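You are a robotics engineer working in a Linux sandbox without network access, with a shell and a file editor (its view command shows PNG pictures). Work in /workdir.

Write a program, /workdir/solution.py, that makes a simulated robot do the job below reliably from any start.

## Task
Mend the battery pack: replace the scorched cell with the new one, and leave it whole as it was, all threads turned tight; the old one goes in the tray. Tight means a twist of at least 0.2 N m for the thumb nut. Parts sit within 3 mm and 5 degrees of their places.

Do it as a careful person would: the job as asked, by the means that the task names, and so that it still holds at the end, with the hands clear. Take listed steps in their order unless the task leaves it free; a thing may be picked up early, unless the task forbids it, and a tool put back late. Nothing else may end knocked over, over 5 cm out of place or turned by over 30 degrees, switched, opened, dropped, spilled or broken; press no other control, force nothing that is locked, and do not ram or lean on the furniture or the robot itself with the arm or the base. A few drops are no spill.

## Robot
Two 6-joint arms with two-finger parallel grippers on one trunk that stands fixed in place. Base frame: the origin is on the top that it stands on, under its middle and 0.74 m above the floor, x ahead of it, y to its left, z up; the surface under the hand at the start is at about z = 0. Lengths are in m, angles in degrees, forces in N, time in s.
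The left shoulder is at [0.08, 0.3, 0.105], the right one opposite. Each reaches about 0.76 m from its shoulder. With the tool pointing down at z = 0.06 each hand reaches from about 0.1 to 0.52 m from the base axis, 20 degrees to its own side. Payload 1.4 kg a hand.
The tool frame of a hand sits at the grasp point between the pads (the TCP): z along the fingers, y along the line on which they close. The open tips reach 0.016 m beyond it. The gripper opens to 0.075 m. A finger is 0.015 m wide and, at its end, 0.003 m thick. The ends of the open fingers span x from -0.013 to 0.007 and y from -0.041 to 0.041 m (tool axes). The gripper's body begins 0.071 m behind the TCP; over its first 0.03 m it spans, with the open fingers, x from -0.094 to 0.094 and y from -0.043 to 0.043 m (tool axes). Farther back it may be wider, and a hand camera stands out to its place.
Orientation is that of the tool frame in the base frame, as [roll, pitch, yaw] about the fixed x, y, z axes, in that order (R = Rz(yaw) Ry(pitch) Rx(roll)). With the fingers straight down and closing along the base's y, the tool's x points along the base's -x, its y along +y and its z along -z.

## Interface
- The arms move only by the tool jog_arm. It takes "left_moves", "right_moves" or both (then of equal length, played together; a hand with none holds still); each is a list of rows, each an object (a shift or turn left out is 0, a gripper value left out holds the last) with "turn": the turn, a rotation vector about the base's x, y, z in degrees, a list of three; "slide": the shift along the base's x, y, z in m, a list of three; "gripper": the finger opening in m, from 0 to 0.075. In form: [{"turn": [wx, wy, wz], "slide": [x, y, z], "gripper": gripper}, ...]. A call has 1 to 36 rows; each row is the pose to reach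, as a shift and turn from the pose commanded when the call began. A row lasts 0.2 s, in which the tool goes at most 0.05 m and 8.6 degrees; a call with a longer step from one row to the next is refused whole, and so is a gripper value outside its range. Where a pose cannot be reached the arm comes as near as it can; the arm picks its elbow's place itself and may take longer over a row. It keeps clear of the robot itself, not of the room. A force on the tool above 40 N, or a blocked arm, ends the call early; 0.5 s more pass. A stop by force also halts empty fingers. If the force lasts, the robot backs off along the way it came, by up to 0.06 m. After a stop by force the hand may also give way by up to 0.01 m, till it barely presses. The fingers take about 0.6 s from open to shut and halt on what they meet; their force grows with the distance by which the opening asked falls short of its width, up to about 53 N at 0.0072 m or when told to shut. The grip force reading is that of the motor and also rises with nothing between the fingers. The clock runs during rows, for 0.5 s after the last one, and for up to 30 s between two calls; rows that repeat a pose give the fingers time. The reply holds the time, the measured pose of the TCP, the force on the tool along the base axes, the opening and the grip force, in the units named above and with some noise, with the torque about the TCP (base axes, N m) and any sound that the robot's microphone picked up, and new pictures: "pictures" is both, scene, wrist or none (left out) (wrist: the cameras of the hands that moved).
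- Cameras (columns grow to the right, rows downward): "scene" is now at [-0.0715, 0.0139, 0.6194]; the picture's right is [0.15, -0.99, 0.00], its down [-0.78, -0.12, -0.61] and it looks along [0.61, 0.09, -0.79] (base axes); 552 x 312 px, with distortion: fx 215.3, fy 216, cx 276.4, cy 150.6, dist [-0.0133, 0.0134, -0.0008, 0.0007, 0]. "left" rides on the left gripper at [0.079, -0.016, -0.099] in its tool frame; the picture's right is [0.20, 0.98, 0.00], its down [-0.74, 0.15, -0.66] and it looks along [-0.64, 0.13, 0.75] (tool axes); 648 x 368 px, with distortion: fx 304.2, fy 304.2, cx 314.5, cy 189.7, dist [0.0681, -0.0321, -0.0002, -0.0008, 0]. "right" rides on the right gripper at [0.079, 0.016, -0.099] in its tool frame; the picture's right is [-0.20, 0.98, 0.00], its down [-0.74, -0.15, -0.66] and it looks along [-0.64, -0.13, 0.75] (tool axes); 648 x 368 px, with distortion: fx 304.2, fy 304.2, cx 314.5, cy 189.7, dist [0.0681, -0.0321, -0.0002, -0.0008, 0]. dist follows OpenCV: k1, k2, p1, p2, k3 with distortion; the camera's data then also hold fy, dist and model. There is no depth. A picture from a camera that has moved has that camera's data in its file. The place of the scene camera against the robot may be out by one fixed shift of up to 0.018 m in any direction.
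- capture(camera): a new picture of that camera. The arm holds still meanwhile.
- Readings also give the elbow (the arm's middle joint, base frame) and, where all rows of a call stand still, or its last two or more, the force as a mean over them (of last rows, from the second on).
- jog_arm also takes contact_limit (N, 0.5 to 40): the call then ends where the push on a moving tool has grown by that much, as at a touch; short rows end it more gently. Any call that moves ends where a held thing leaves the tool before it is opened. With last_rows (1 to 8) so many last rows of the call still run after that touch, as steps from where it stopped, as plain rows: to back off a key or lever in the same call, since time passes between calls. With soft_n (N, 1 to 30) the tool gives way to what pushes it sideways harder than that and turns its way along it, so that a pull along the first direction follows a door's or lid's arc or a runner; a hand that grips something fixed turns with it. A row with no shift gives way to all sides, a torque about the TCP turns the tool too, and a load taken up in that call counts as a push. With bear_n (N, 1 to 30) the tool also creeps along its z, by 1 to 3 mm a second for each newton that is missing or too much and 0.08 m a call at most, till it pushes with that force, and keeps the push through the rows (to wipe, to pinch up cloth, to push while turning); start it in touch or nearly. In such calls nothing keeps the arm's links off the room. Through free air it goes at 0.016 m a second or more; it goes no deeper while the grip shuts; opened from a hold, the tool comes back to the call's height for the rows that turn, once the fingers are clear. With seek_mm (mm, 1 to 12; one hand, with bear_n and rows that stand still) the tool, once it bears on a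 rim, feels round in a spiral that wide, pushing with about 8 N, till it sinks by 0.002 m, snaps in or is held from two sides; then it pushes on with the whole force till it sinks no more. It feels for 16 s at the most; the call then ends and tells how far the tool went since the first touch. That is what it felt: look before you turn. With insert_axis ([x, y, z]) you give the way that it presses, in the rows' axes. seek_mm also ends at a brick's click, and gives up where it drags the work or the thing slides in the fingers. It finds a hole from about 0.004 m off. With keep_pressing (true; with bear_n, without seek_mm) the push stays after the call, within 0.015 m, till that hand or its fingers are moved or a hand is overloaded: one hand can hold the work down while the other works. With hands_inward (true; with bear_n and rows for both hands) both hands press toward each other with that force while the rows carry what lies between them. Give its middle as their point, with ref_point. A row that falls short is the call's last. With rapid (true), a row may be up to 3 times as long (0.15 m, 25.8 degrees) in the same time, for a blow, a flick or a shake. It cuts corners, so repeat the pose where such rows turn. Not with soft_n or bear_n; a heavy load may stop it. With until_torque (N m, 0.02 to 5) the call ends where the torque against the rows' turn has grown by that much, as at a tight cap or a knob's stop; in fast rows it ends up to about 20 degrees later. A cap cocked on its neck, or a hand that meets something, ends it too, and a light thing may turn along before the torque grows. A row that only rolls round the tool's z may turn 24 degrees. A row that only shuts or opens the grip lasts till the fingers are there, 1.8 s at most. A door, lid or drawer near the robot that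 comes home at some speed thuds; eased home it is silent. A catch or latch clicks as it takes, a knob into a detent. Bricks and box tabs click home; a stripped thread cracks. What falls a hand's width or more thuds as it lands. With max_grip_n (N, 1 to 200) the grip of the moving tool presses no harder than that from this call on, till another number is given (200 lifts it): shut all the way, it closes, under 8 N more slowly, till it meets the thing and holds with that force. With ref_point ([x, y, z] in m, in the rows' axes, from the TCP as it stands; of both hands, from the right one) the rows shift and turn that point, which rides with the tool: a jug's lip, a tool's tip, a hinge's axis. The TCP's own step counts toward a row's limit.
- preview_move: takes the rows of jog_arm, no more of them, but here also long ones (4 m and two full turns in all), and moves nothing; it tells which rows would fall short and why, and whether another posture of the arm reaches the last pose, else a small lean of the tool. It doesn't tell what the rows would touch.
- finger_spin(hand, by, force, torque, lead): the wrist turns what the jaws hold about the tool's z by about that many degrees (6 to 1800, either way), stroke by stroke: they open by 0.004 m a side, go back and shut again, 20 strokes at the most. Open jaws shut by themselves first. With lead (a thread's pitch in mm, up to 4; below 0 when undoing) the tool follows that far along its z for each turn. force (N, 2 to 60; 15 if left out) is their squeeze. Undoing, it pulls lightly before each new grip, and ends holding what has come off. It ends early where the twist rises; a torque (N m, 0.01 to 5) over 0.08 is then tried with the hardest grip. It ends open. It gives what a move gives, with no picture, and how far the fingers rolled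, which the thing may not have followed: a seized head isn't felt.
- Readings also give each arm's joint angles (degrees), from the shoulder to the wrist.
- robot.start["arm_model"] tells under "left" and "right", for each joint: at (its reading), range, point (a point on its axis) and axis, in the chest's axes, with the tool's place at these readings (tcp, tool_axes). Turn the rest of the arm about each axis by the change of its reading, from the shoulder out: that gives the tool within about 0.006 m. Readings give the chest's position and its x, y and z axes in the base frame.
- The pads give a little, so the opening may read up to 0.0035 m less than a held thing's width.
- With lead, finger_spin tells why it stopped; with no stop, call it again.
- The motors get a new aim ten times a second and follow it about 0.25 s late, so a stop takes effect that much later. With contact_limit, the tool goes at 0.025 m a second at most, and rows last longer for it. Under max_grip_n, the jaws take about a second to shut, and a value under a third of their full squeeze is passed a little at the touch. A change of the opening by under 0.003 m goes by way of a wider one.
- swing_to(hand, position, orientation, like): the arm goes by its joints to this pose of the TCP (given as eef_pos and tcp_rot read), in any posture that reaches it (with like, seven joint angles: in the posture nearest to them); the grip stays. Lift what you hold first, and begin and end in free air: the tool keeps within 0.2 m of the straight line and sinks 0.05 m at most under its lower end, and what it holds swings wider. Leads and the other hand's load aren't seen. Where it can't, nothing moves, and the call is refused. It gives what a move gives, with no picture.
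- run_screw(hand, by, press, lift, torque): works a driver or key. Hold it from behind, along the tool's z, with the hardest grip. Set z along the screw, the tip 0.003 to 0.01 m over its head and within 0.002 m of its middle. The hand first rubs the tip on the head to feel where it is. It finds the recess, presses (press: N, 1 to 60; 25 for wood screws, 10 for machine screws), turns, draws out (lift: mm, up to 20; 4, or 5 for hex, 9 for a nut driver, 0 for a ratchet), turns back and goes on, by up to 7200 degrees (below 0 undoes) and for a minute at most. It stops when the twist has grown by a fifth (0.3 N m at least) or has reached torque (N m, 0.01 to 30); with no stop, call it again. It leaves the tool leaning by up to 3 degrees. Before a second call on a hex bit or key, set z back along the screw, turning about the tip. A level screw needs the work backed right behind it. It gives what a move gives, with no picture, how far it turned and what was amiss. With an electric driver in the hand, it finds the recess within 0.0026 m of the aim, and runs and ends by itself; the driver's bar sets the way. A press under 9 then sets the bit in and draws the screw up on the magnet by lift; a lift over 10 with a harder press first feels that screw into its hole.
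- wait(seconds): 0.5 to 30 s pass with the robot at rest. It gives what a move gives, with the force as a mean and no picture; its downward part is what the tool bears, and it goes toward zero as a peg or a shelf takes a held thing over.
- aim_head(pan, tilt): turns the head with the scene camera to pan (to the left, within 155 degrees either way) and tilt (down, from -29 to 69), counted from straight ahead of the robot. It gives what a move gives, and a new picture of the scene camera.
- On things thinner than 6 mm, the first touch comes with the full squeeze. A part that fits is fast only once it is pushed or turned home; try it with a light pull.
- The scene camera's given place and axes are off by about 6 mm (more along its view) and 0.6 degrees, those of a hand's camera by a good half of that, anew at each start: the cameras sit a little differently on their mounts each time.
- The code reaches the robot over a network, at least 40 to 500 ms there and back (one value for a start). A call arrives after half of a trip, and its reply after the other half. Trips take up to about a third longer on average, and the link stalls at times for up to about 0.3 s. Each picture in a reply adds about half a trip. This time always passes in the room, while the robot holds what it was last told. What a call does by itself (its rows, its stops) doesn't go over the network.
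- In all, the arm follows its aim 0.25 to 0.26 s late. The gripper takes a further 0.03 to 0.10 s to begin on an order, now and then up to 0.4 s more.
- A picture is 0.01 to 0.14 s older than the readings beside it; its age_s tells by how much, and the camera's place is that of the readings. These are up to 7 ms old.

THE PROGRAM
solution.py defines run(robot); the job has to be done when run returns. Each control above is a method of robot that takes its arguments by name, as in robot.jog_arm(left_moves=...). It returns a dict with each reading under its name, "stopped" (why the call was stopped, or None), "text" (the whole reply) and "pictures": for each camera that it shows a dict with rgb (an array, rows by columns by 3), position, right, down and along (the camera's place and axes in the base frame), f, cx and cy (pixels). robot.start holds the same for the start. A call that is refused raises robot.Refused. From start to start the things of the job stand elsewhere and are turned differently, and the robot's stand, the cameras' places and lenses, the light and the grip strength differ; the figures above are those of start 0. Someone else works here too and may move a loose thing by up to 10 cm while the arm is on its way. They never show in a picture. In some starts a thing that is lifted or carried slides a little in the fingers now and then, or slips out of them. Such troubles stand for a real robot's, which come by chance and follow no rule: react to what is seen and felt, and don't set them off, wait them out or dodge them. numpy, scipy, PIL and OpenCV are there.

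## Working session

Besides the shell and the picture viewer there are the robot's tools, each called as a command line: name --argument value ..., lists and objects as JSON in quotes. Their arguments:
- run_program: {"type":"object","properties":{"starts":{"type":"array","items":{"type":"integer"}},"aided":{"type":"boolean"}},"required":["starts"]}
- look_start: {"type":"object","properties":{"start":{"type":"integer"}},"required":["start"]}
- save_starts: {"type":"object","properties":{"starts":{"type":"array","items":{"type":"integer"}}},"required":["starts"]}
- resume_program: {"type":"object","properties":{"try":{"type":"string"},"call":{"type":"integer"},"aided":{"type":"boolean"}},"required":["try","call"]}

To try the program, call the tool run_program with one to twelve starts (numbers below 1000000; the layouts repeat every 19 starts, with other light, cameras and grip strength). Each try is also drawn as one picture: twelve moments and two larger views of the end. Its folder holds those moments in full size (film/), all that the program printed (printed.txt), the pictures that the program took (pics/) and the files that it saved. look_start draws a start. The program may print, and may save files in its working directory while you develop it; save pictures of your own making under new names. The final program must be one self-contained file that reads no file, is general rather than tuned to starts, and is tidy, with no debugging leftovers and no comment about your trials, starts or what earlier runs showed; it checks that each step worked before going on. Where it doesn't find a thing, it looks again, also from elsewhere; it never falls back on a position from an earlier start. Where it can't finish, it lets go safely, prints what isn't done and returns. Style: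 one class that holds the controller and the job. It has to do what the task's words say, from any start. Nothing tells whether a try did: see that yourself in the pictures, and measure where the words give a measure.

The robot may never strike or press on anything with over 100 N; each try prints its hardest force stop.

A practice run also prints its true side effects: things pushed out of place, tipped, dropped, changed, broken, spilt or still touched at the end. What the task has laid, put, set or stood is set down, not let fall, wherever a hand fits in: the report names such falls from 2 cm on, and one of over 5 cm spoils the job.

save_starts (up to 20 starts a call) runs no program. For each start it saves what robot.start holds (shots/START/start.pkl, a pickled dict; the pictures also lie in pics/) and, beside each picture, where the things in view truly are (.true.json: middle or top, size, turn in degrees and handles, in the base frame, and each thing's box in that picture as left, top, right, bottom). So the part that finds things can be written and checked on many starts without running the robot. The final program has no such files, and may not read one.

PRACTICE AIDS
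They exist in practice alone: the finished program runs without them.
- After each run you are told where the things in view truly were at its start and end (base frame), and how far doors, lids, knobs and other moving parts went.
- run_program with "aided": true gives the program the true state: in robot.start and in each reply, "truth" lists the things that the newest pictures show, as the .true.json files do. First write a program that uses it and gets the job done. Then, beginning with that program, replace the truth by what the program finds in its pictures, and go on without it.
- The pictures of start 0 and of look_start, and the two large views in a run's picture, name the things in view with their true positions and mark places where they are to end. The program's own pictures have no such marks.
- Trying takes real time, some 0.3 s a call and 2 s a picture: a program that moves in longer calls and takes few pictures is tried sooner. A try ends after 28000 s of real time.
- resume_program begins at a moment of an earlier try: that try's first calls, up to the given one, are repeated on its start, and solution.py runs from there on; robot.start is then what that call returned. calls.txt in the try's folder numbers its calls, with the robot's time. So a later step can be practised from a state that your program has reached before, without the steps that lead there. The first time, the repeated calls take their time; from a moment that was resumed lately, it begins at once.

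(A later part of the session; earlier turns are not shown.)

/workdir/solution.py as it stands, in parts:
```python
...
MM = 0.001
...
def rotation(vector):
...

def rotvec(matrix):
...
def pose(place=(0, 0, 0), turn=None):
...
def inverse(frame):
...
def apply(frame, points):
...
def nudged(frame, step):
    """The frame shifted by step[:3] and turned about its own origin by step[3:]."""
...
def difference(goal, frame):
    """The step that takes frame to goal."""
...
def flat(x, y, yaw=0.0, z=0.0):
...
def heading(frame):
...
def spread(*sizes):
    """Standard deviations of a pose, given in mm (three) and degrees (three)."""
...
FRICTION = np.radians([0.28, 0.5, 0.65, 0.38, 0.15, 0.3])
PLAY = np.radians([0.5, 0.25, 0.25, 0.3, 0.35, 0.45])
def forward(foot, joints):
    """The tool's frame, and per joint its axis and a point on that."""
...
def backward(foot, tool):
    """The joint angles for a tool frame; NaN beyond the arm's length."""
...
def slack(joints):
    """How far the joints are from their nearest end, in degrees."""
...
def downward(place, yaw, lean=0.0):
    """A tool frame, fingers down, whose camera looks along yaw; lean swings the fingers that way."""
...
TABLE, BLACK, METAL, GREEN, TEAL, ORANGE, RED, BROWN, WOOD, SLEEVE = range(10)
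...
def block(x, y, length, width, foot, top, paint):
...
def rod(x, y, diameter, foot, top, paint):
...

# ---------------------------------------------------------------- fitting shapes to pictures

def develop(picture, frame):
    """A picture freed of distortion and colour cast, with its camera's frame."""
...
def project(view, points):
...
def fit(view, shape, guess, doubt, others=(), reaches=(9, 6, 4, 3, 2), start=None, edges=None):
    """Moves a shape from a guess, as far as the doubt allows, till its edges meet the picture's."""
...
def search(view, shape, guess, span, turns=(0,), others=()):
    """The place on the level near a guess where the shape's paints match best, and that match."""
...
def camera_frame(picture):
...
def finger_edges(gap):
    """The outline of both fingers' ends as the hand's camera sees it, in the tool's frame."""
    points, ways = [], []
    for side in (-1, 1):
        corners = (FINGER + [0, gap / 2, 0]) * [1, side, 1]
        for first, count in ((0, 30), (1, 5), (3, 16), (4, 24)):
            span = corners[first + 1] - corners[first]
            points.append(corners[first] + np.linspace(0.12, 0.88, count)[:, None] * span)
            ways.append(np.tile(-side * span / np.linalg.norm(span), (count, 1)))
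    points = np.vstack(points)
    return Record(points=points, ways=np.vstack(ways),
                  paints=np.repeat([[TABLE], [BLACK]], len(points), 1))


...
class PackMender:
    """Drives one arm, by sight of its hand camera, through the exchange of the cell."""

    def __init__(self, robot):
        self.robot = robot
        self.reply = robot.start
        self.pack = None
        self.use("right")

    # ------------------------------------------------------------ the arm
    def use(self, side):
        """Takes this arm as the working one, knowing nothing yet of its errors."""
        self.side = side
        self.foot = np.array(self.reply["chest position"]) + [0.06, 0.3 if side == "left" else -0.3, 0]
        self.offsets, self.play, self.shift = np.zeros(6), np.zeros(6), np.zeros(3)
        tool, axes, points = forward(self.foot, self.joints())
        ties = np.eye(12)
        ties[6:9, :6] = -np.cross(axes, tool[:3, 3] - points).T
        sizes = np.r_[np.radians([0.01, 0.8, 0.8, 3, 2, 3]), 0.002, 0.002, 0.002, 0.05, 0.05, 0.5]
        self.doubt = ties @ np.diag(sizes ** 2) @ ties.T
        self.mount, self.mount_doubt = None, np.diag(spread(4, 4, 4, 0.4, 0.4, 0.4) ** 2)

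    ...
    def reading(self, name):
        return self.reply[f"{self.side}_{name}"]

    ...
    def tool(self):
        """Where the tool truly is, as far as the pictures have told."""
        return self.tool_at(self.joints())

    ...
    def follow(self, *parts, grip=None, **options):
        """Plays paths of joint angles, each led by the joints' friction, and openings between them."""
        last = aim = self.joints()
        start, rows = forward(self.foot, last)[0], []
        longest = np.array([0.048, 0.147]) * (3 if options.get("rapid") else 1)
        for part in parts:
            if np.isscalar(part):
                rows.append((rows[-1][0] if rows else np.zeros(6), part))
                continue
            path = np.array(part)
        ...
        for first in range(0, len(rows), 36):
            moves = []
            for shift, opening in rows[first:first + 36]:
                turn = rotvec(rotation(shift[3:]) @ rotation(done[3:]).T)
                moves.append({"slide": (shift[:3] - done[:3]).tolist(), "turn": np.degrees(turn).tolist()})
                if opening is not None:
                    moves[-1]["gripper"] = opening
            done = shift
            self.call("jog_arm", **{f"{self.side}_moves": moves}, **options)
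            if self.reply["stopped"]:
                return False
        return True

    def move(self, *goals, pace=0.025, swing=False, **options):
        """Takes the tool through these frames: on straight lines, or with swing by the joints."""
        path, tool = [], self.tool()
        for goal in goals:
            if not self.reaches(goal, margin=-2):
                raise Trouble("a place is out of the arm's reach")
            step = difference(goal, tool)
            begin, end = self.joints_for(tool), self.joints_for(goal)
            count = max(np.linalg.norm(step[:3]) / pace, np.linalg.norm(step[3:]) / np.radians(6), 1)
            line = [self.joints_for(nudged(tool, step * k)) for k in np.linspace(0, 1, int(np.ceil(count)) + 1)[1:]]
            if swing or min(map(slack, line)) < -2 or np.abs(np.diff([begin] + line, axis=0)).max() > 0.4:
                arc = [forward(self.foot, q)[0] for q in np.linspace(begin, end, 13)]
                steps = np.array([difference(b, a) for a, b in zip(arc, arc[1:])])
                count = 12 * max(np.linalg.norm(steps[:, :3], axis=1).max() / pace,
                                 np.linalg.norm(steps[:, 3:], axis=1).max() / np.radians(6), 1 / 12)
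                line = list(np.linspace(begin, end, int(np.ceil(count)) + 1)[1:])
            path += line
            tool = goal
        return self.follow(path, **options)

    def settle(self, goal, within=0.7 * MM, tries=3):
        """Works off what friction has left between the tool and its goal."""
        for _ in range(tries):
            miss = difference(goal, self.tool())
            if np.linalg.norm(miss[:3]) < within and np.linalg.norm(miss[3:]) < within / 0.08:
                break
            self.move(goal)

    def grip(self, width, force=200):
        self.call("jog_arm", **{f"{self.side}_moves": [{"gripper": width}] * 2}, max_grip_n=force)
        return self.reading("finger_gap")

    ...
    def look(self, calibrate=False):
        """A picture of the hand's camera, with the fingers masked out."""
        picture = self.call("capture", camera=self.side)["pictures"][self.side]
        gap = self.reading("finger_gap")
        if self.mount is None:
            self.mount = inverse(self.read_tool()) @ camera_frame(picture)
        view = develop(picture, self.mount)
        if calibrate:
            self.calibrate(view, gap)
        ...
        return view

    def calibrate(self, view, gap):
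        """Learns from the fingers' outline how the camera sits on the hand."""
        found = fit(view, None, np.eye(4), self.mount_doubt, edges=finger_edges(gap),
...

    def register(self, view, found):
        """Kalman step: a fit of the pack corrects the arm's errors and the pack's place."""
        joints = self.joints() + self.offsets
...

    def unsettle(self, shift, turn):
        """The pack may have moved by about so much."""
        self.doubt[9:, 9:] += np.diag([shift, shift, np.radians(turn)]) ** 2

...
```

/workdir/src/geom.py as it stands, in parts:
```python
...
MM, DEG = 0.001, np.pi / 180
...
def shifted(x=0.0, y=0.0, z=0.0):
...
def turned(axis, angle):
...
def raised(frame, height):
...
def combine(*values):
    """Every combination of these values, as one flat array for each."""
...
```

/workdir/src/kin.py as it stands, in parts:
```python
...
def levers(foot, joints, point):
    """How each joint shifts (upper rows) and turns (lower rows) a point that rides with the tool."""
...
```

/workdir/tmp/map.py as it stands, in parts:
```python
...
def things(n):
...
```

View /workdir/tmp/m.png

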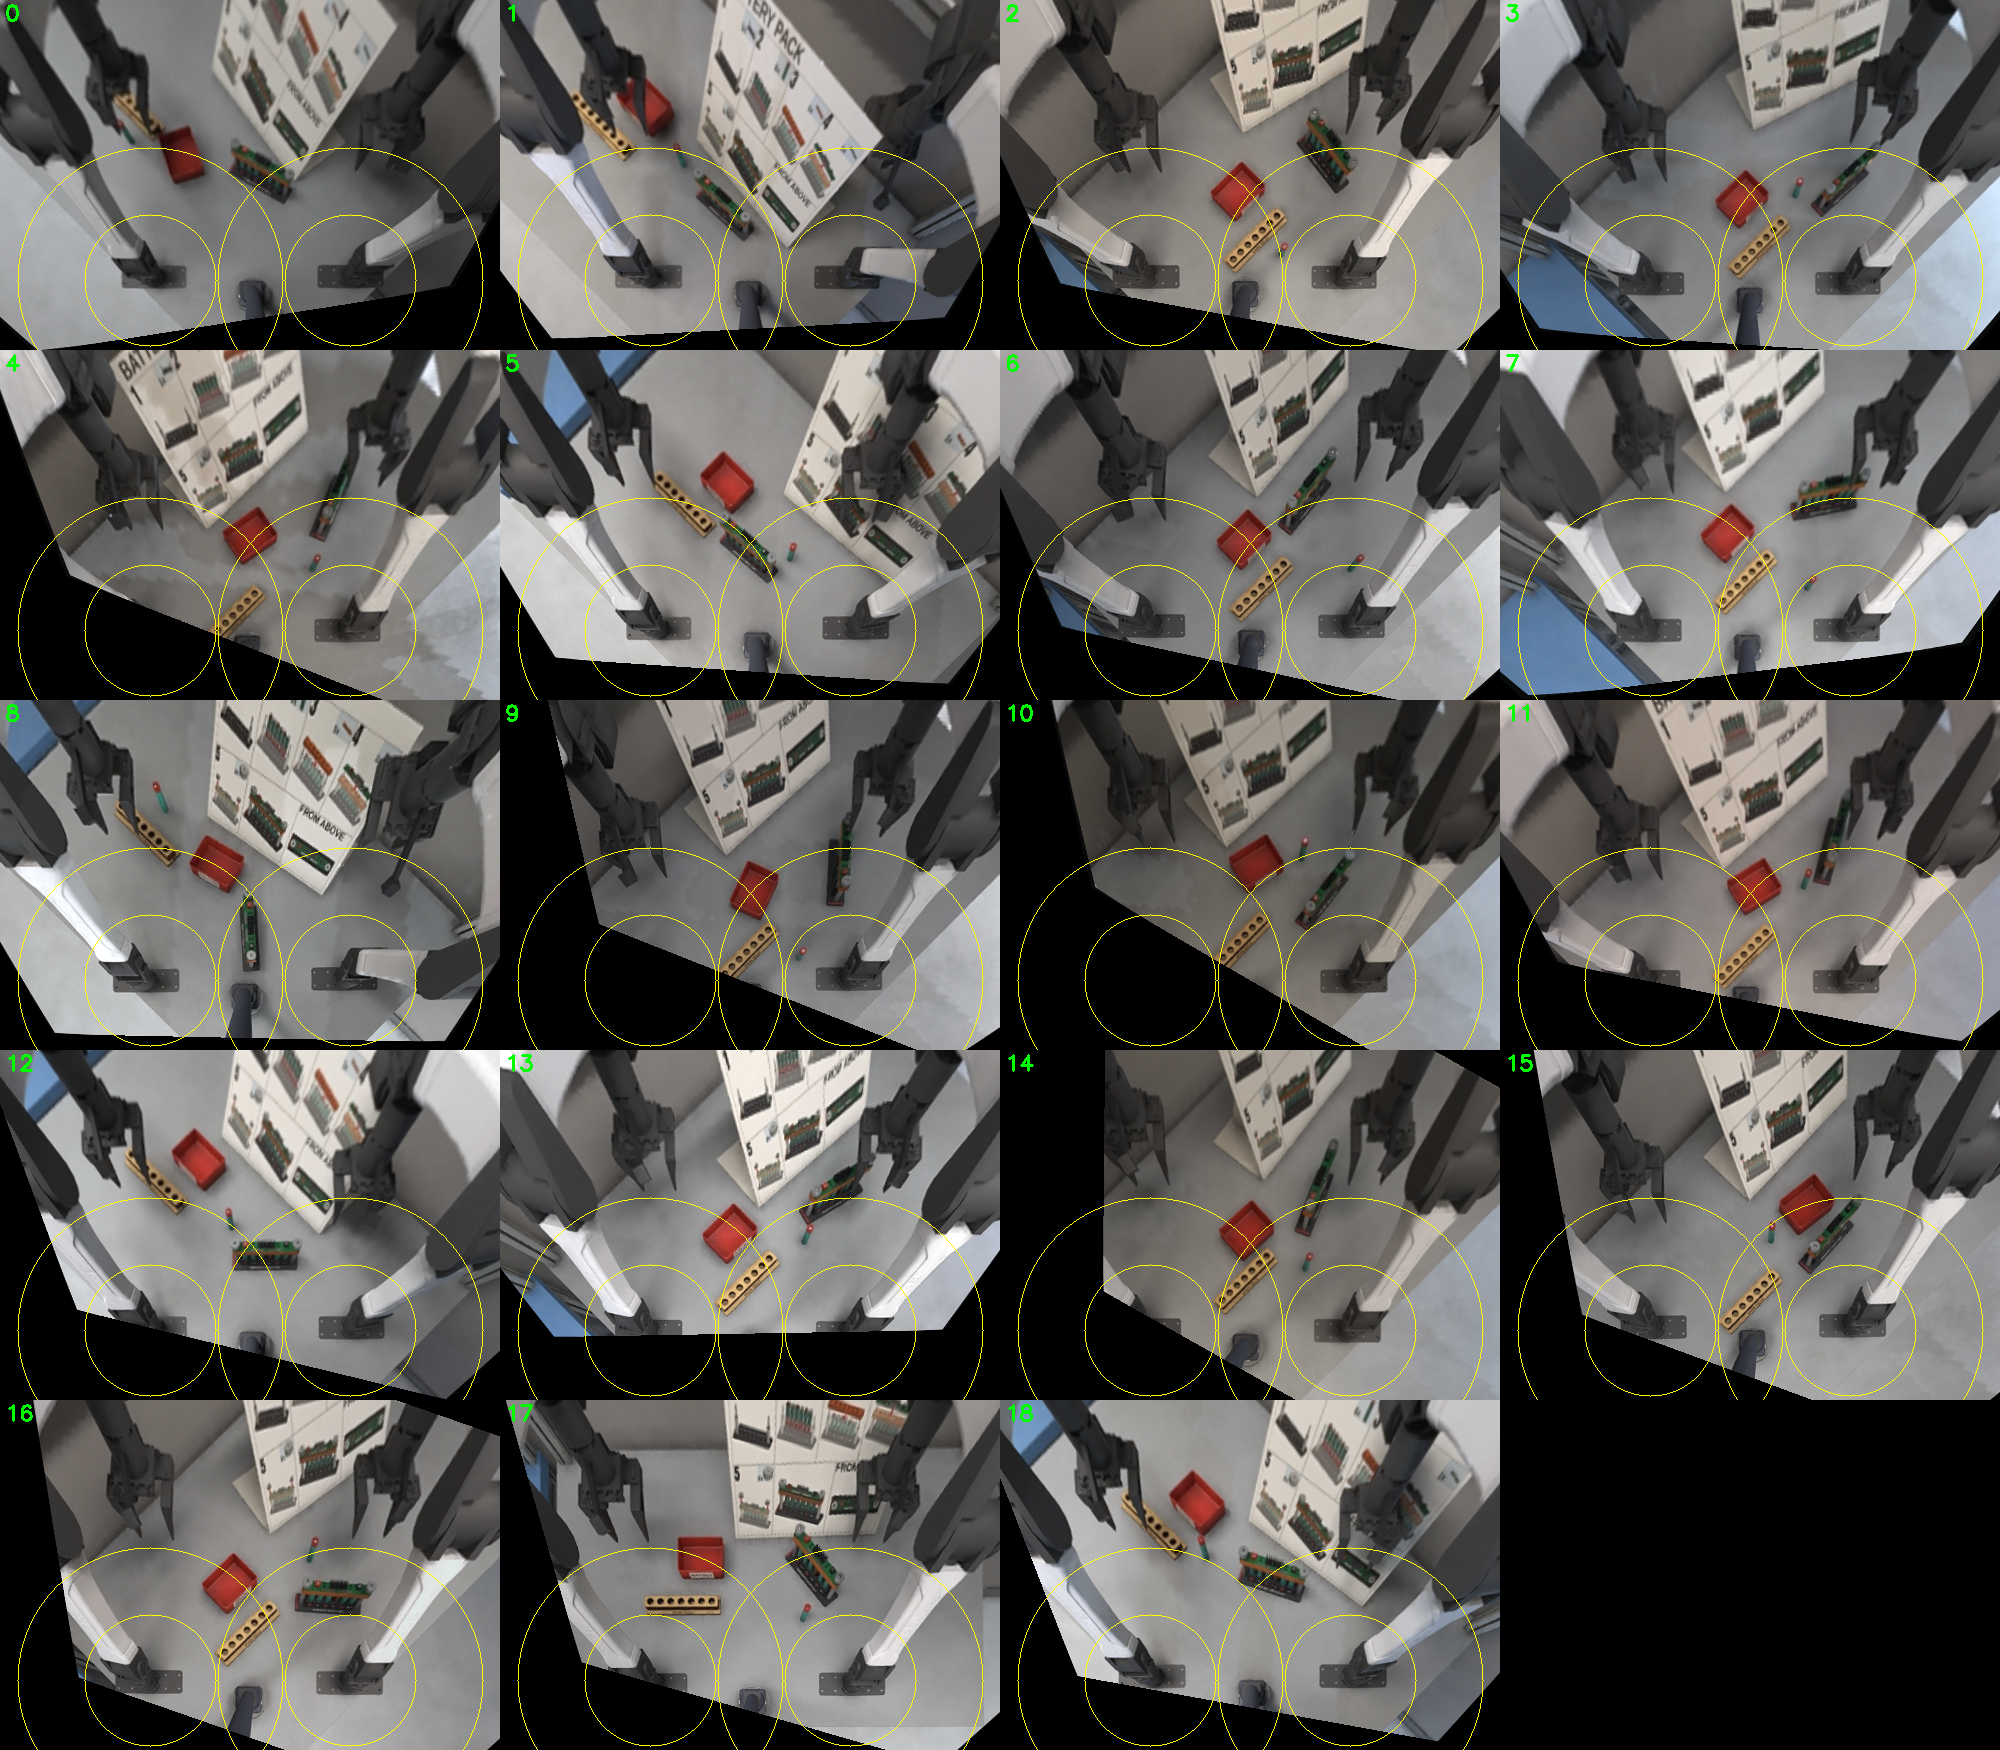

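```bash
cd /workdir
cat > src/shapes.py <<'E'


def lifted(shape, x, z):
    return np.array(shape) + np.array([x, 0, 0, 0, z, z, 0, 0]) * MM


def bounds(shape):
    """One block that holds the whole shape."""
    low, high = (shape[:, :2] - shape[:, 2:4]).min(0), (shape[:, :2] + shape[:, 2:4]).max(0)
    return np.array([[*(low + high) / 2, *(high - low) / 2, shape[:, 4].min(), shape[:, 5].max(), 0, 0]])


# The pack's frame: origin on the bench under its middle, x from the red end on. Sizes in mm.
SLOTS, POSTS = (np.arange(6) - 2.5) * 23, (-82, 82)
CELL_SEAT, LID_SEAT, NUT_SEAT, THREAD = 38.5, 60.5, 75, 5.8
BASE = np.array([block(0, 0, 195.4, 51.8, 0, 6, BLACK), block(0, 0, 143, 24.7, 6, 29.5, BLACK),
                 block(-94, 0, 4, 44, 6, 6.2, RED)] + [rod(x, 0, 12.8, 6, 60.3, METAL) for x in POSTS]
                + [rod(x, 0, 5, 60.3, 94, METAL) for x in POSTS])
LID = lifted([block(0, 0, 179, 26.7, 60.5, 73, ORANGE), block(0, 0, 181.3, 26.7, 73, 75, GREEN),
              block(0, 3, 43.8, 16.5, 75, 87.6, BLACK), block(-54.1, 2.5, 12.7, 12.7, 75, 83.6, RED),
              block(54.1, 2.5, 12.7, 12.7, 75, 83.6, BLACK)]
             + [rod(x, 2.5, 5, 83.6, 85, METAL) for x in (-54.1, 54.1)]
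             + [block(x, -9, 33, 5, 75, 75.2, METAL) for x in (-23, 23)]
             + [block(x, y, 6, 4, 75, 76, BLACK) for x in (-34.7, 34.7) for y in (-0.9, 7.1)], 0, -LID_SEAT)
NUT = np.array([rod(0, 0, 25.2, 4.7, 14.3, METAL), rod(0, 0, 12, 0, 4.7, METAL)])
CELL = np.array([rod(0, 0, 18, -32.5, 21.5, TEAL), rod(0, 0, 18, 21.5, 32.5, RED)])
SCORCHED = np.array([rod(0, 0, 18, -32.5, 32.5, BROWN)])
TRAY = np.array([block(0, 0, 130, 100, 0, 4, RED)] + [block(x, 0, 3, 100, 4, 35, RED) for x in (-63.5, 63.5)]
                + [block(0, y, 130, 3, 4, 35, RED) for y in (-48.5, 48.5)])
HOLDER = np.array([block(0, 0, 224, 56, 0, 24, WOOD)])
LEAFLET = np.array([block(0, (foot / 265 * 135 - 0) / 2, 420, 193 - foot / 265 * 135, foot, foot + 44.2, BLACK)
                    for foot in np.arange(6) * 44.2])

# A finger's outline in the tool's frame, y counted outward from its pad, and the hand's bulk.
FINGER = np.array([[-39.6, 1.35, -23.7], [-6.1, -0.55, 13], [7.6, 0.2, 16], [6.25, 2.6, 15.8],
                   [6.35, 7.45, -11.85], [6.6, 24, -51.8]]) * MM
FINGER_ROOT = np.array([[-85, 4, -70], [-85, 26, -70], [7, 4, -63], [7, 26, -63]]) * MM
CARRIAGE = np.array([[x, y, z] for x in (10, -40) for y in (-24, 38) for z in (-64, -70)]) * MM
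HULL = np.array(
    [[x, y * half, z] for z, back, front, half, count in (
        (16, -6, 7, 22, 2), (0, -18, 7, 24, 3), (-16, -33, 7, 28, 3), (-34, -50, 7, 36, 4),
        (-52, -70, 7, 45, 5), (-71, -94, 10, 47, 5), (-85, 95, 95, 40, 1), (-104, -90, 112, 45, 7),
        (-135, -85, 85, 40, 5), (-170, -85, -5, 40, 2), (-205, -85, -5, 40, 2))
     for x in np.linspace(back, front, count) for y in (-1, 0, 1)]) * MM
E
cat > src/ctrl.py <<'E'


def finger_edges(gap):
    """The outline of both fingers' ends as the hand's camera sees it, in the tool's frame."""
    points, ways = [], []
    for side in (-1, 1):
        corners = (FINGER + [0, gap / 2, 0]) * [1, side, 1]
        for first, count in ((0, 30), (1, 5), (3, 16), (4, 24)):
            span = corners[first + 1] - corners[first]
            points.append(corners[first] + np.linspace(0.12, 0.88, count)[:, None] * span)
            ways.append(np.tile(-side * span / np.linalg.norm(span), (count, 1)))
    points = np.vstack(points)
    return Record(points=points, ways=np.vstack(ways),
                  paints=np.repeat([[TABLE], [BLACK]], len(points), 1))


def distance(shape, points):
    """How far points lie outside a shape; negative inside."""
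    nearest = np.inf
    for x, y, a, b, foot, top, _, is_round in shape:
        u, v, w = np.abs(points[..., 0] - x), np.abs(points[..., 1] - y), points[..., 2]
        gaps = ([np.hypot(u, v) - a] if is_round else [u - a, v - b]) + [np.maximum(foot - w, w - top)]
        gaps = np.array(gaps)
        nearest = np.minimum(nearest, np.linalg.norm(gaps.clip(0), axis=0) + gaps.max(0).clip(None, 0))
    return nearest


def skin(shape):
    """Points spread over the block that holds a shape."""
    x, y, a, b, foot, top = bounds(shape)[0, :6]
    spans = [np.linspace(low, high, int((high - low) / 0.03) + 2)
             for low, high in ((x - a, x + a), (y - b, y + b), (foot, top))]
    return np.stack(combine(*spans), -1)


def scatter(frames, points):
    """The points as each of many frames holds them."""
    return points @ np.swapaxes(frames[..., :3, :3], -1, -2) + frames[..., None, :3, 3]


class Trouble(Exception):
    """A step didn't work out."""


class PackMender:
    """Drives one arm, by sight of its hand camera, through the exchange of the cell."""

    def __init__(self, robot):
        self.robot, self.reply = robot, robot.start
        self.side = None
        self.pack = None
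        self.fitted = {"base": BASE, "lid": lifted(LID, 0, LID_SEAT)}
        self.fitted.update({f"nut {k}": lifted(NUT, x, NUT_SEAT) for k, x in enumerate(POSTS)})
        self.fitted.update({f"cell {k}": np.array([rod(x, 0, 18, 29.5, 71, SLEEVE)]) for k, x in enumerate(SLOTS)})
        self.things = {}
        self.held = None

    # ------------------------------------------------------------ the arm

    def use(self, side):
        """Takes this arm as the working one, knowing nothing yet of its errors."""
        self.side, self.foot = side, self.foot_of(side)
        self.offsets, self.play, self.shift = np.zeros(6), np.zeros(6), np.zeros(3)
        ties = np.eye(12)
        ties[6:9, :6] = -levers(self.foot, self.joints(), self.reading("eef_pos"))[:3]
        sizes = np.r_[np.radians([0.01, 0.8, 0.8, 3, 2, 3]), 0.002, 0.002, 0.002, 0.05, 0.05, 0.5]
        self.doubt = ties @ np.diag(sizes ** 2) @ ties.T
        self.mount = inverse(self.read_tool(side)) @ camera_frame(self.robot.start["pictures"][side])
        self.mount_doubt = np.diag(spread(4, 4, 4, 0.4, 0.4, 0.4) ** 2)

    def foot_of(self, side):
        return np.array(self.reply["chest position"]) + [0.06, 0.3 if side == "left" else -0.3, 0]

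    def call(self, control, **arguments):
        self.reply = {**self.reply, **getattr(self.robot, control)(**arguments)}
        return self.reply

    def reading(self, name):
        return self.reply[f"{self.side}_{name}"]

    def read_tool(self, side):
        turn = Rotation.from_euler("xyz", self.reply[f"{side}_tcp_rot"], degrees=True)
        return pose(self.reply[f"{side}_eef_pos"], turn.as_matrix())

    def joints(self):
        return backward(self.foot, self.read_tool(self.side))

    def tool_at(self, joints):
        return forward(self.foot + self.shift, joints + self.offsets + self.play)

    def tool(self):
        """Where the tool truly is, as far as the pictures have told."""
        return self.tool_at(self.joints())

    def joints_for(self, tool):
        return backward(self.foot + self.shift, tool) - self.offsets - self.play

    def over(self, place, roll):
        """The tool pointing down at places, with the arm's last joint at these angles."""
        yaw = np.arctan2(place[..., 1] - self.foot[1], place[..., 0] - self.foot[0]) - roll
        for _ in range(4):
            yaw = yaw + np.nan_to_num(self.joints_for(pose(place) @ downward(yaw))[..., 5] - roll)
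        return pose(place) @ downward(yaw)

    def eased(self, tool):
        """The tool leaned outward about its tip as far as the wrist needs."""
        out = tool[:3, 3] - self.foot
        tools = turned(np.cross(out, Z) / np.hypot(*out[:2]), np.arange(0, 60, 2) * DEG) @ pose(turn=tool[:3, :3])
        tools[:, :3, 3] = tool[:3, 3]
        return tools[np.argmax(slack(self.joints_for(tools)) > 0)]

    def follow(self, *parts, grip=None, **options):
        """Plays paths of joint angles, each led by the joints' friction, and openings between them."""
        last = aim = self.joints()
        start, rows = forward(self.foot, last), []
        longest = np.array([0.048, 0.147]) * (3 if options.get("rapid") else 1)
        for part in parts:
            if np.isscalar(part):
                rows.append((rows[-1][0] if rows else np.zeros(6), part))
                continue
            steps = np.diff(part, axis=0, prepend=[last])
            lead = FRICTION * np.tanh(steps * len(part) ** 0.5 / (0.12 * DEG))
            for goal in list(part + lead) + [part[-1] + lead[-1], part[-1]]:
                step = difference(forward(self.foot, goal), forward(self.foot, aim))
                count = int((np.linalg.norm(step.reshape(2, 3), axis=1) / longest).max()) + 1
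                rows += [(difference(tool, start), grip)
                         for tool in forward(self.foot, np.linspace(aim, goal, count + 1)[1:])]
                aim, grip = goal, None
            last = part[-1]
        done = np.zeros(6)
        for first in range(0, len(rows), 36):
            moves = []
            for shift, opening in rows[first:first + 36]:
                turn = rotvec(rotation(shift[3:]) @ rotation(done[3:]).T)
                moves.append({"slide": (shift[:3] - done[:3]).tolist(), "turn": (turn / DEG).tolist()})
                if opening is not None:
                    moves[-1]["gripper"] = opening
            done = shift
            if self.call("jog_arm", **{f"{self.side}_moves": moves}, **options)["stopped"]:
                return False
        return True

    def line(self, begin, end, pace=0.015):
        """Joint angles that take the tool straight from one frame to another."""
        step = difference(end, begin)
        count = int(max(np.linalg.norm(step[:3]) / pace, np.linalg.norm(step[3:]) / (6 * DEG))) + 1
        return self.joints_for(np.array([nudged(begin, step * (k + 1) / count) for k in range(count)]))

    def arc(self, begin, end):
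        """Joint angles that lead evenly from one posture to another."""
        tools = forward(self.foot, np.linspace(begin, end, 9))
        steps = np.array([difference(b, a) for a, b in zip(tools, tools[1:])]).reshape(-1, 2, 3)
        count = int(8 * (np.linalg.norm(steps, axis=2) / [0.03, 7 * DEG]).max()) + 1
        return np.linspace(begin, end, count + 1)[1:]

    def move(self, goal, pace=0.015, **options):
        path = self.line(self.tool(), goal, pace)
        if slack(path).min() < -2:
            raise Trouble("a place is out of the arm's reach")
        return self.follow(path, **options)

    def settle(self, goal, within=0.7 * MM, tries=2):
        """Works off what friction has left between the tool and its goal."""
        for _ in range(tries):
            miss = difference(goal, self.tool())
            if np.linalg.norm(miss[:3]) < within and np.linalg.norm(miss[3:]) < within / 0.08:
                break
            self.move(goal)

    def grip(self, width, force=200):
        self.follow(width, width, max_grip_n=force)
        return self.reading("finger_gap")

    # ------------------------------------------------------------ keeping clear

    def obstacles(self, ignore=()):
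        """The (shape, frame) bodies that stand on the bench, the robot's own included."""
        bodies = [(thing.shape if name == "leaflet" else bounds(thing.shape), thing.frame)
                  for name, thing in self.things.items() if name not in ignore]
        if "pack" not in ignore:
            bodies.append((bounds(BASE), self.pack))
        stand = [rod(0, 0, 60, 0, 620, BLACK), block(0, 0, 100, 100, 0, 10, BLACK)]
        for y in (-300, 300):
            stand += [rod(60, y, 100, 0, 300, BLACK), block(60, y, 70, 200, 0, 8, BLACK)]
        idle = np.array([block(-43, 0, 104, 130, -230, 16, BLACK), block(60, 0, 104, 80, -140, -85, BLACK)])
        return bodies + [(np.array(stand), np.eye(4)),
                         (idle, self.read_tool("left" if self.side == "right" else "right"))]

    def room(self, frames, points, ignore=()):
        """For each frame, how near the points that it carries come to anything."""
        cloud = scatter(frames, points)
        return np.min([distance(shape, apply(inverse(frame), cloud)).min(-1)
                       for shape, frame in self.obstacles(ignore)], axis=0)

    def rate(self, tools, ignore=(), rise=0.025):
        """How well the hand fits in at each of these frames: its room in m, negative if it doesn't."""
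        margin = np.minimum(slack(self.joints_for(tools)), slack(self.joints_for(raised(tools, rise))))
        score = np.full(len(tools), -1.0)
        fits = margin > 1
        fits[fits] = scatter(tools[fits], HULL[HULL[:, 2] < -0.03])[..., 2].min(-1) > 0.008
        score[fits] = self.room(tools[fits], HULL, ignore).clip(None, 0.04) * (margin[fits] / 8).clip(0.5, 1)
        return score

    def travel(self, goal, **options):
        """Takes the hand, and what it holds, to a goal on the way that keeps best clear."""
        self.play = np.zeros(6)
        start, end = self.tool(), self.joints_for(goal)
        if slack(end) < -1:
            raise Trouble("a place is out of the arm's reach")
        points = HULL if self.held is None else np.vstack([HULL, apply(self.held.frame, skin(self.held.shape))])
        ways = []
        for height in (0, 0.05, 0.08, 0.11, 0.14, 0.17, 0.2):
            tops = [self.eased(raised(tool, max(0, height - tool[2, 3]))) for tool in (start, goal)]
            high = self.joints_for(np.array(tops))
            middle = self.tool_at(high.mean(0))
            inward = (self.foot - middle[:3, 3]) * [1, 1, 0]
            for tuck in (0, 0.2, 0.4):
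                via = [self.joints_for(self.eased(pose(inward * tuck) @ middle))] if tuck else []
                stops = [high[0], *via, high[1]]
                if not np.isfinite(stops).all():
                    continue
                parts = [self.line(start, tops[0], 0.025)] if height > start[2, 3] else []
                parts += [self.arc(a, b) for a, b in zip(stops, stops[1:])]
                parts += [self.line(tops[1], goal, 0.025)] if height > goal[2, 3] else []
                path = np.vstack(parts)
                if slack(path).min() < -2:
                    continue
                tools = self.tool_at(np.linspace(np.vstack([self.joints(), path[:-1]]), path, 3)[1:])
                room = np.minimum(self.room(tools, points), scatter(tools, points)[..., 2].min(-1) + 0.01)
                ways.append((((0.025 - room).clip(0) ** 2).sum() / 0.005 ** 2 + len(path), room.min(), path))
        if not ways:
            raise Trouble("the arm finds no way to a place")
        _, room, path = min(ways, key=lambda way: way[0])
        self.last_room = room
        if not self.follow(path, **options):
            raise Trouble(f"the hand was stopped on its way ({self.reply['stopped']})")

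    # ------------------------------------------------------------ the hand's camera

    def look(self, calibrate=False):
        """A picture of the hand's camera, with the fingers masked out."""
        view = develop(self.call("capture", camera=self.side)["pictures"][self.side], self.mount)
        gap = self.reading("finger_gap")
        if calibrate:
            self.calibrate(view, gap)
        hidden = np.zeros(view.seen.shape, np.uint8)
        mirror = -1 if self.side == "left" else 1
        hulls = [(hull + [0, gap / 2, 0]) * [1, side, 1] for side in (-1, 1)
                 for hull in (FINGER[:5], np.vstack([FINGER[[0, 4, 5]], FINGER_ROOT]))]
        for hull in hulls + [(CARRIAGE - [0, gap / 2, 0]) * [1, mirror, 1]]:
            cv2.fillConvexPoly(hidden, cv2.convexHull(np.rint(project(view, hull)).astype(np.int32)), 1)
        view.seen &= cv2.dilate(hidden, np.ones((3, 3))) == 0
        view.frame = self.tool() @ self.mount
        return view

    def calibrate(self, view, gap):
        """Learns from the fingers' outline how the camera sits on the hand."""
        found = fit(view, None, np.eye(4), self.mount_doubt, edges=finger_edges(gap),
                    reaches=(26, 18, 12, 8, 5, 3, 2, 2))
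        if found.support > 0.6:
            self.mount = view.frame = inverse(found.frame) @ self.mount
            self.mount_doubt = np.linalg.inv(np.linalg.inv(self.mount_doubt) + found.certainty)

    def register(self, view, found):
        """Kalman step: a fit of the pack corrects the arm's errors and the pack's place."""
        joints = self.joints() + self.offsets
        seen = inverse(view.frame) @ found.frame
        level = np.eye(6)[:, [0, 1, 5]]
        state = np.zeros(18)
        prior = np.zeros((18, 18))
        prior[:12, :12], prior[12:, 12:] = self.doubt, np.diag(PLAY ** 2)
        noise = np.linalg.inv(found.certainty + np.diag(spread(20, 20, 20, 9, 9, 9) ** -2))
        for _ in range(3):
            posture = self.foot + self.shift + state[6:9], joints + state[:6] + state[12:]
            pack = nudged(self.pack, level @ state[9:12])
            turns = -levers(*posture, pack[:3, 3])
            slopes = np.hstack([turns, -np.eye(6, 3), level, turns])
            miss = difference(forward(*posture) @ self.mount @ seen, pack) + slopes @ state
            gain = prior @ slopes.T @ np.linalg.inv(slopes @ prior @ slopes.T + noise)
            state = gain @ miss
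        self.doubt = (prior - gain @ slopes @ prior)[:12, :12]
        self.offsets, self.shift, self.play = self.offsets + state[:6], self.shift + state[6:9], state[12:]
        self.pack = nudged(self.pack, level @ state[9:12])
        view.frame = self.tool() @ self.mount

    def unsettle(self, shift, turn):
        """The pack may have moved by about so much."""
        self.doubt[9:, 9:] += np.diag([shift, shift, turn * DEG]) ** 2

    def pack_shape(self):
        return np.vstack(list(self.fitted.values()))

    def load(self):
        """What the hand holds, as a list of (shape, frame) bodies."""
        return [(self.held.shape, self.tool() @ self.held.frame)] if self.held else []

    def fit_pack(self, view, span=0.012):
        """The best of several fits of the pack to a picture."""
        shape, best = self.pack_shape(), None
        for start in ((0, 0), None, (8, 0), (-8, 0), (0, 8), (0, -8), (16, 0), (-16, 0)):
            if start is None:
                begin = search(view, shape, self.pack, span, np.radians([-5, 0, 5]), self.load())[0]
            else:
                begin = self.pack @ shifted(*np.array(start) * MM)
            found = fit(view, shape, self.pack, spread(12, 12, 6, 3, 3, 5), self.load(), start=begin)
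            best = found if best is None or found.support > best.support else best
            if best.support > 0.74:
                break
        return best

    def watch_pack(self, span=0.012, **options):
        """Takes a picture and learns from it where the pack is."""
        view = self.look(**options)
        found = self.fit_pack(view, span)
        if found.support > 0.6:
            self.register(view, found)
        return view, found
E
cat > src/job.py <<'E'

    # ------------------------------------------------------------ taking and setting down

    def on_pack(self, x, z):
        return apply(self.pack, np.stack(np.broadcast_arrays(x, 0, z), -1) * MM)

    def bench_spots(self, yaws):
        """Level frames on the bench before the working arm."""
        x, y, yaw = combine(np.arange(0.1, 0.48, 0.02), np.arange(-0.42, 0.43, 0.02), yaws)
        out = np.hypot(x - self.foot[0], y - self.foot[1])
        keep = (np.abs(y) < 0.28 + 0.3 * x) & (out > 0.2) & (out < 0.4)
        return flat(x[keep], y[keep], yaw[keep])

    def best_place(self, places, grasp, shape, ignore=()):
        """The place where thing and hand have most room, and that room."""
        score = self.rate(places @ grasp, ignore)
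        fits = score > 0
        apart = self.room(places[fits], skin(shape), ignore)
        way = np.linalg.norm(places[fits, :3, 3] - self.tool()[:3, 3], axis=1)
        score[fits] = np.minimum(score[fits], apart * 0.7) + 0.05 * apart.clip(0, 0.08) - 0.02 * way
        return places[score.argmax()], score.max()

    def park(self, name):
        """Sets what the hand holds down on a free place of the bench."""
        grasp = inverse(self.held.frame)
        level = turned(Y, np.pi * ((self.tool() @ self.held.frame)[2, 2] < 0))
        rest = shifted(z=-apply(level, skin(self.held.shape))[:, 2].min()) @ level
        place, score = self.best_place(self.bench_spots(np.arange(0, 360, 20) * DEG) @ rest, grasp, self.held.shape)
        if score < 0.005:
            raise Trouble(f"there is no room for the {name}")
        self.set_down(name, place)

    def set_down(self, name, place):
        goal = place @ inverse(self.held.frame)
        self.travel(raised(goal, 0.02))
        self.move(raised(goal, -1.5 * MM), pace=0.005)
        self.things[name] = Record(shape=self.held.shape, frame=place)
        self.let_go(0.03)

    def let_go(self, rise):
        self.held = None
        self.grip(self.reading("finger_gap") + 0.014)
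        self.move(self.eased(raised(self.tool(), rise)))

    def hold(self, shape, frame, force=30):
        """Shuts the fingers on a thing that lies between them."""
        gap = self.grip(0, force)
        self.held = Record(shape=shape, frame=inverse(self.tool()) @ frame, gap=gap)
        self.held.frame[1, 3] = 0

    # ------------------------------------------------------------ the nuts

    def stroke(self, post, rise, sense, lift=0.0):
        """Joint angles for one stroke round a post; sense 1 turns left, as in undoing."""
        share = np.cumsum([1, 2] + [3] * 8 + [2, 1]) / 27
        height = NUT_SEAT + 23.5 + rise + lift * np.minimum(1, np.minimum(4 * share, 6 * (1 - share)))
        return self.joints_for(self.over(self.on_pack(POSTS[post], height), sense * (110 - 220 * share) * DEG))

    def unscrew(self, post):
        name, x = f"nut {post}", POSTS[post]
        self.travel(self.over(self.on_pack(x, NUT_SEAT + 42), 110 * DEG), grip=0.034)
        self.watch_pack()
        goal = self.over(self.on_pack(x, NUT_SEAT + 23.5), 110 * DEG)
        self.move(goal)
        self.settle(goal, tries=1)
        self.grip(0.022)
        for rise in np.arange(1, 10) * 0.66:
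            self.follow(self.stroke(post, rise - 0.3, 1), 0.036, self.stroke(post, rise, -1, max(0, 6 - rise)), 0.022, rapid=True)
            self.fitted[name] = lifted(NUT, x, NUT_SEAT + rise)
            self.unsettle(0.001, 0.7)
            self.watch_pack()
        self.follow(self.stroke(post, THREAD, 1), rapid=True)
        del self.fitted[name]
        self.hold(NUT, pose(self.on_pack(x, NUT_SEAT + THREAD)))
        self.move(raised(self.tool(), 0.02), pace=0.006)
        self.watch_pack()
E
cat > src/devbase.py <<'E'


import pickle, time, os
np.set_printoptions(precision=2, suppress=True, linewidth=200)
def show(d): return np.r_[d[:3]*1000,np.degrees(d[3:])].round(1)
class Dev(PackMender):
    def __init__(s, robot):
        s.log=[]; s.views=[]; s.n=0; s.t0=time.time(); s.true=robot.start.get('truth',[])
        super().__init__(robot)
    def call(s, control, **k):
        r=super().call(control, **k); s.n+=1
        extra=[l for l in r['text'].split('\n') if not l.startswith(('left_','right_','chest','head','time_s','taken')) and 'joints allow' not in l and 'truth' not in l[:10]]
        if extra or r['stopped']: print('   !!',s.n,r['stopped'],extra)
        s.log.append((s.n,control,k,{a:b for a,b in r.items() if a not in('pictures','text')}))
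        return r
    def tag(s): return '#%d t=%.0f r=%.0f'%(s.n,s.reply['time_s'],time.time()-s.t0)
    def st(s,tag=''):
        t=s.tool(); print(s.tag(),tag,'tool',(t[:3,3]*1000).round(1),'F',s.reading('contact_force'),s.reading('ft_torque'),'gap',s.reading('finger_gap'),s.reading('grasp_force'))
    def move(s,g,*a,**k):
        r=super().move(g,*a,**k); print(s.tag(),'move miss',show(difference(g,s.tool())),'F',s.reading('contact_force')); return r
    def travel(s,g,**k):
        r=super().travel(g,**k); print(s.tag(),'travel to',(g[:3,3]*1000).round(),np.degrees(s.joints()).round(),'room %.0f'%(s.last_room*1000),'miss',show(difference(g,s.tool()))); return r
    def grip(s,*a,**k):
        r=super().grip(*a,**k); s.st('grip%s'%(a,)); return r
    def look(s,*a,**k):
        v=super().look(*a,**k); p=s.reply['pictures'][s.side]
        s.views.append(dict(n=s.n,pic={**p,'rgb':cv2.imencode('.png',p['rgb'])[1]},seen=np.packbits(v.seen),frame=v.frame.copy(),mount=s.mount.copy(),pack=s.pack,joints=s.joints(),gap=s.reading('finger_gap'),side=s.side,truth=s.reply.get('truth'),offsets=s.offsets.copy(),shift=s.shift.copy(),play=s.play.copy(),fitted=dict(s.fitted),things=pickle.loads(pickle.dumps(s.things)),held=pickle.loads(pickle.dumps(s.held))))
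        return v
    def truth(s,*names):
        print('    truth',[(t['name'],t['centre'],t['yaw'],t['tilt']) for t in s.reply.get('truth',[]) if t['name'] in names])
    def state(s): return {k:v for k,v in s.__dict__.items() if k not in('robot','reply','log','views','t0','marks')}
    def mark(s,name):
        s.__dict__.setdefault('marks',{})[name]=pickle.dumps(s.state()); print(s.tag(),'MARK',name)
    def save(s): s.mark('end'); pickle.dump(dict(log=s.log,views=s.views,marks=s.marks),open('log.pkl','wb'))
    def register(s,v,f):
        d=show(difference(f.frame,s.pack)); super().register(v,f)
        print(s.tag(),'pack %.2f'%f.support,f.count,d,'off',np.degrees(s.offsets[1:]).round(1),'play',np.degrees(s.play).round(1),'at',(s.pack[:2,3]*1000).round(1),np.degrees(heading(s.pack)).round(1))
    def fit_pack(s,*a,**k):
        f=super().fit_pack(*a,**k)
        if f.support<=0.6: print(s.tag(),'PACK POOR %.2f'%f.support,f.count,show(difference(f.frame,s.pack)))
        return f
    def true_survey(s,things=None):
        T=things or s.true; fr=lambda t,z=0: flat(*t['centre'][:2],t['yaw']*DEG,z)
        s.pack=fr([t for t in T if t['name']=='pack base'][0])
        for t in T:
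            if t['name']=='tray': s.things['tray']=Record(shape=TRAY,frame=fr(t))
            if t['name']=='cell holder': s.things['holder']=Record(shape=HOLDER,frame=fr(t))
            if t['name']=='leaflet': s.things['leaflet']=Record(shape=LEAFLET,frame=fr(t))
            if t['name']=='cell' and t['centre'][2]<0.035: s.things['new cell']=Record(shape=CELL,frame=fr(t,0.0325))
E
cat > tmp/mk.py <<'E'
# mk.py experiment.py [run dir, mark]
import sys,pickle,base64
s=''.join(open(f'/workdir/src/{f}.py').read() for f in('geom','kin','model','shapes','vision','ctrl','job','devbase'))
if len(sys.argv)>2:
    st=pickle.load(open(sys.argv[2]+'/log.pkl','rb'))['marks'][sys.argv[3]]
    s+='\nimport base64\nSTATE=pickle.loads(base64.b64decode(%r))\n'%base64.b64encode(st); print('resume at call',pickle.loads(st)['n'])
s+=open(sys.argv[1]).read()+'''
def run(robot):
    s=Dev(robot)
    if 'STATE' in globals():
        s.__dict__.update(STATE)
        if s.side+'_eef_pos' not in s.reply: s.call('wait',seconds=0.5)
    try: job(s)
    except Exception:
        import traceback; print(traceback.format_exc())
    finally: s.save()
'''
open('/workdir/solution.py','w').write(s)
E
cat > tmp/e4.py <<'E'
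def tighten_test(s):
    x=POSTS[0]
    s.travel(s.over(s.on_pack(x,NUT_SEAT+42),110*DEG),grip=0.034); s.watch_pack()
    g=s.over(s.on_pack(x,NUT_SEAT+23.5),110*DEG); s.move(g); s.settle(g,tries=1); s.grip(0.022)
    s.follow(s.stroke(0,0.3,1),0.036,s.stroke(0,0.6,-1,5),0.022,rapid=True); s.follow(s.stroke(0,1,1),rapid=True); s.watch_pack(); s.truth('thumb nut','pack base')
    s.grip(0.036); s.grip(0,5)
    for k in range(3):
        s.follow(s.stroke(0,0.6-0.3*k,-1),rapid=True); s.st('light'); s.unsettle(0.002,5); s.watch_pack(); s.truth('thumb nut','pack base')
        s.follow(0.036,s.stroke(0,0,1,5),rapid=True); s.grip(0,5)
    s.mark('light')
    roll=-110
    for force in (10,10,20,20,35,35,35,53,53,53,53):
        s.grip(0,force)
        s.follow(s.joints_for(s.over(s.on_pack(x,NUT_SEAT+22+np.zeros(5)),(roll+np.linspace(3,15,5))*DEG))); roll+=15
        s.call('wait',seconds=0.5); s.st('force %d'%force); print(s.reading('mean force'),np.degrees(s.joints())); s.unsettle(0.003,8); s.watch_pack(); s.truth('thumb nut','pack base')
    s.grip(0.036); s.st('open')
def job(s):
    s.true_survey(); s.use('right'); s.look(calibrate=True)
    s.travel(s.over(s.on_pack(0,130),0)); s.watch_pack(0.03,calibrate=True)
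    s.travel(s.over(s.on_pack(0,130),-70*DEG)); s.watch_pack()
    if abs(heading(s.pack)/DEG+42)<2.5: return tighten_test(s)
    for post in (0,1):
        s.unscrew(post); s.truth('thumb nut','pack base'); s.mark('off%d'%post)
        s.park('nut %d'%post); s.look(); s.truth('thumb nut'); print(s.things['nut %d'%post].frame[:3,3])
    s.mark('nuts')
    grasps=shifted(np.array([20,-20])*MM,0,18*MM)@downward(np.array([0,np.pi]))
    lid=s.pack@shifted(z=LID_SEAT*MM); grasp=grasps[np.argmax(slack(s.joints_for(lid@grasps)))]
    s.travel(raised(lid@grasp,0.035),grip=0.042); s.watch_pack()
    lid=s.pack@shifted(z=LID_SEAT*MM); s.move(raised(lid@grasp,0.004)); s.watch_pack(); s.settle(s.pack@shifted(z=(LID_SEAT+1)*MM)@grasp)
    s.hold(LID,s.pack@shifted(z=(LID_SEAT+1)*MM)); s.watch_pack(); del s.fitted['lid']; s.mark('lid gripped')
    for k in range(4):
        s.move(raised(s.tool(),0.011),pace=0.004); s.watch_pack(); s.truth('pack base','cell spacer','contact board','cell')
    s.park('lid'); s.look(); s.truth('cell spacer','contact board'); s.mark('lid')
    for x,roll in ((0,0),(40,70),(-40,-70),(0,105),(0,-105)):
        s.travel(s.over(s.on_pack(x,120),roll*DEG),grip=0.06); s.watch_pack(); s.truth('pack base','cell','scorched cell')
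E
python3 tmp/mk.py tmp/e4.py
cat > tmp/fake.py <<'E'
# kinematic stand-in for quick syntax checks: perfect arm, constant picture
import pickle,sys,json,glob,copy,numpy as np
sys.path.insert(0,'/workdir/tmp')
G={}; exec(open('/workdir/solution.py').read(),G)
from scipy.spatial.transform import Rotation
from map import things
class R:
    class Refused(Exception): pass
    def __init__(s,n):
        s.start=pickle.load(open(f'/workdir/shots/{n}/start.pkl','rb')); s.start['truth']=[t for t in things(n) if 'centre' in t]; s.r=dict(s.start)
    def jog_arm(s,**k):
        for h in('left','right'):
            if h+'_moves' in k:
                m=k[h+'_moves']; assert len(m)<=36
                s.r[h+'_eef_pos']=(np.array(s.r[h+'_eef_pos'])+m[-1]['slide']).tolist()
                s.r[h+'_tcp_rot']=(Rotation.from_rotvec(m[-1]['turn'],degrees=True)*Rotation.from_euler('xyz',s.r[h+'_tcp_rot'],degrees=True)).as_euler('xyz',degrees=True).tolist()
                for r in m:
                    if 'gripper' in r: s.r[h+'_finger_gap']=r['gripper'] or 0.024
                s.r['time_s']+=0.2*len(m)+0.7
        s.r['stopped']=None; s.r['text']=''; return dict(s.r)
    def capture(s,**k): s.r['stopped']=None; s.r['text']=''; return dict(s.r)
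    def wait(s,**k): s.r['right_mean force']=0; return s.capture()
D=G['Dev']; D.fit_pack=lambda s,v,*a,**k: G['Record'](support=0.0,count=0,frame=s.pack); D.save=lambda s:None
G['run'](R(int(sys.argv[1])))
E
time python3 tmp/fake.py 16 | cut -c1-200; python3 tmp/fake.py 15 | tail -5 | cut -c1-200
```

```text
   !! 1 None ['']
   !! 2 None ['']
#2 t=2 r=0 travel to [ 293. -233.  130.] [ 16.   3. 100.  77.   0.  -0.] room 20 miss [-0.  0.  0. -0.  0.  0.]
   !! 3 None ['']
   !! 4 None ['']
#4 t=6 r=0 travel to [ 293. -233.  130.] [ 26.  -4. 107.  77.   0. -70.] room 20 miss [-0.  0.  0. -0. -0. -0.]
   !! 5 None ['']
   !! 6 None ['']
#6 t=13 r=0 travel to [ 299. -151.  117.] [ 23.  -2. 108.  74.  -0. 110.] room 7 miss [ 0. -0. -0.  0.  0.  0.]
   !! 7 None ['']
   !! 8 None ['']
#8 t=14 r=0 move miss [-0.  0.  0.  0. -0. -0.] F [-0.1, 0.4, 0.1]
   !! 9 None ['']
#9 t=16 r=0 grip(0.022,) tool [ 298.7 -151.2   98.5] F [-0.1, 0.4, 0.1] [0.02, -0.01, 0.0] gap 0.022 0.0
   !! 10 None ['']
   !! 11 None ['']
   !! 12 None ['']
   !! 13 None ['']
   !! 14 None ['']
   !! 15 None ['']
   !! 16 None ['']
   !! 17 None ['']
   !! 18 None ['']
   !! 19 None ['']
   !! 20 None ['']
   !! 21 None ['']
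   !! 22 None ['']
   !! 23 None ['']
   !! 24 None ['']
   !! 25 None ['']
   !! 26 None ['']
   !! 27 None ['']
   !! 28 None ['']
   !! 29 None ['']
   !! 30 None ['']
   !! 31 None ['']
   !! 32 None ['']
   !! 33 None ['']
   !! 34 None ['']
   !! 35 None ['']
   !! 36 None ['']
   !! 37 None ['']
   !! 38 None ['']
#38 t=117 r=1 grip(0, 30) tool [ 298.7 -151.2  104.3] F [-0.1, 0.4, 0.1] [0.02, -0.01, 0.0] gap 0.024 0.0
Traceback (most recent call last):
  File "<string>", line 918, in run
  File "<string>", line 899, in job
  File "<string>", line 826, in unscrew
  File "<string>", line 847, in move
  File "<string>", line 593, in move
Trouble: a place is out of the arm's reach

   !! 71 None ['']
    truth [('pack base', [0.303, -0.221, 0.047], -42.0, 0), ('thumb nut', [0.243, -0.166, 0.083], -42.0, 0), ('thumb nut', [0.364, -0.276, 0.083], -42.0, 0)]
   !! 72 None ['']
#72 t=105 r=1 grip(0.036,) tool [ 242.1 -166.1   97. ] F [0.5, 0.2, 0.4] [0.02, -0.01, -0.01] gap 0.036 0.0
#72 t=105 r=1 open tool [ 242.1 -166.1   97. ] F [0.5, 0.2, 0.4] [0.02, -0.01, -0.01] gap 0.036 0.0
real	0m1.555s
user	0m1.555s
sys	0m0.137s
```

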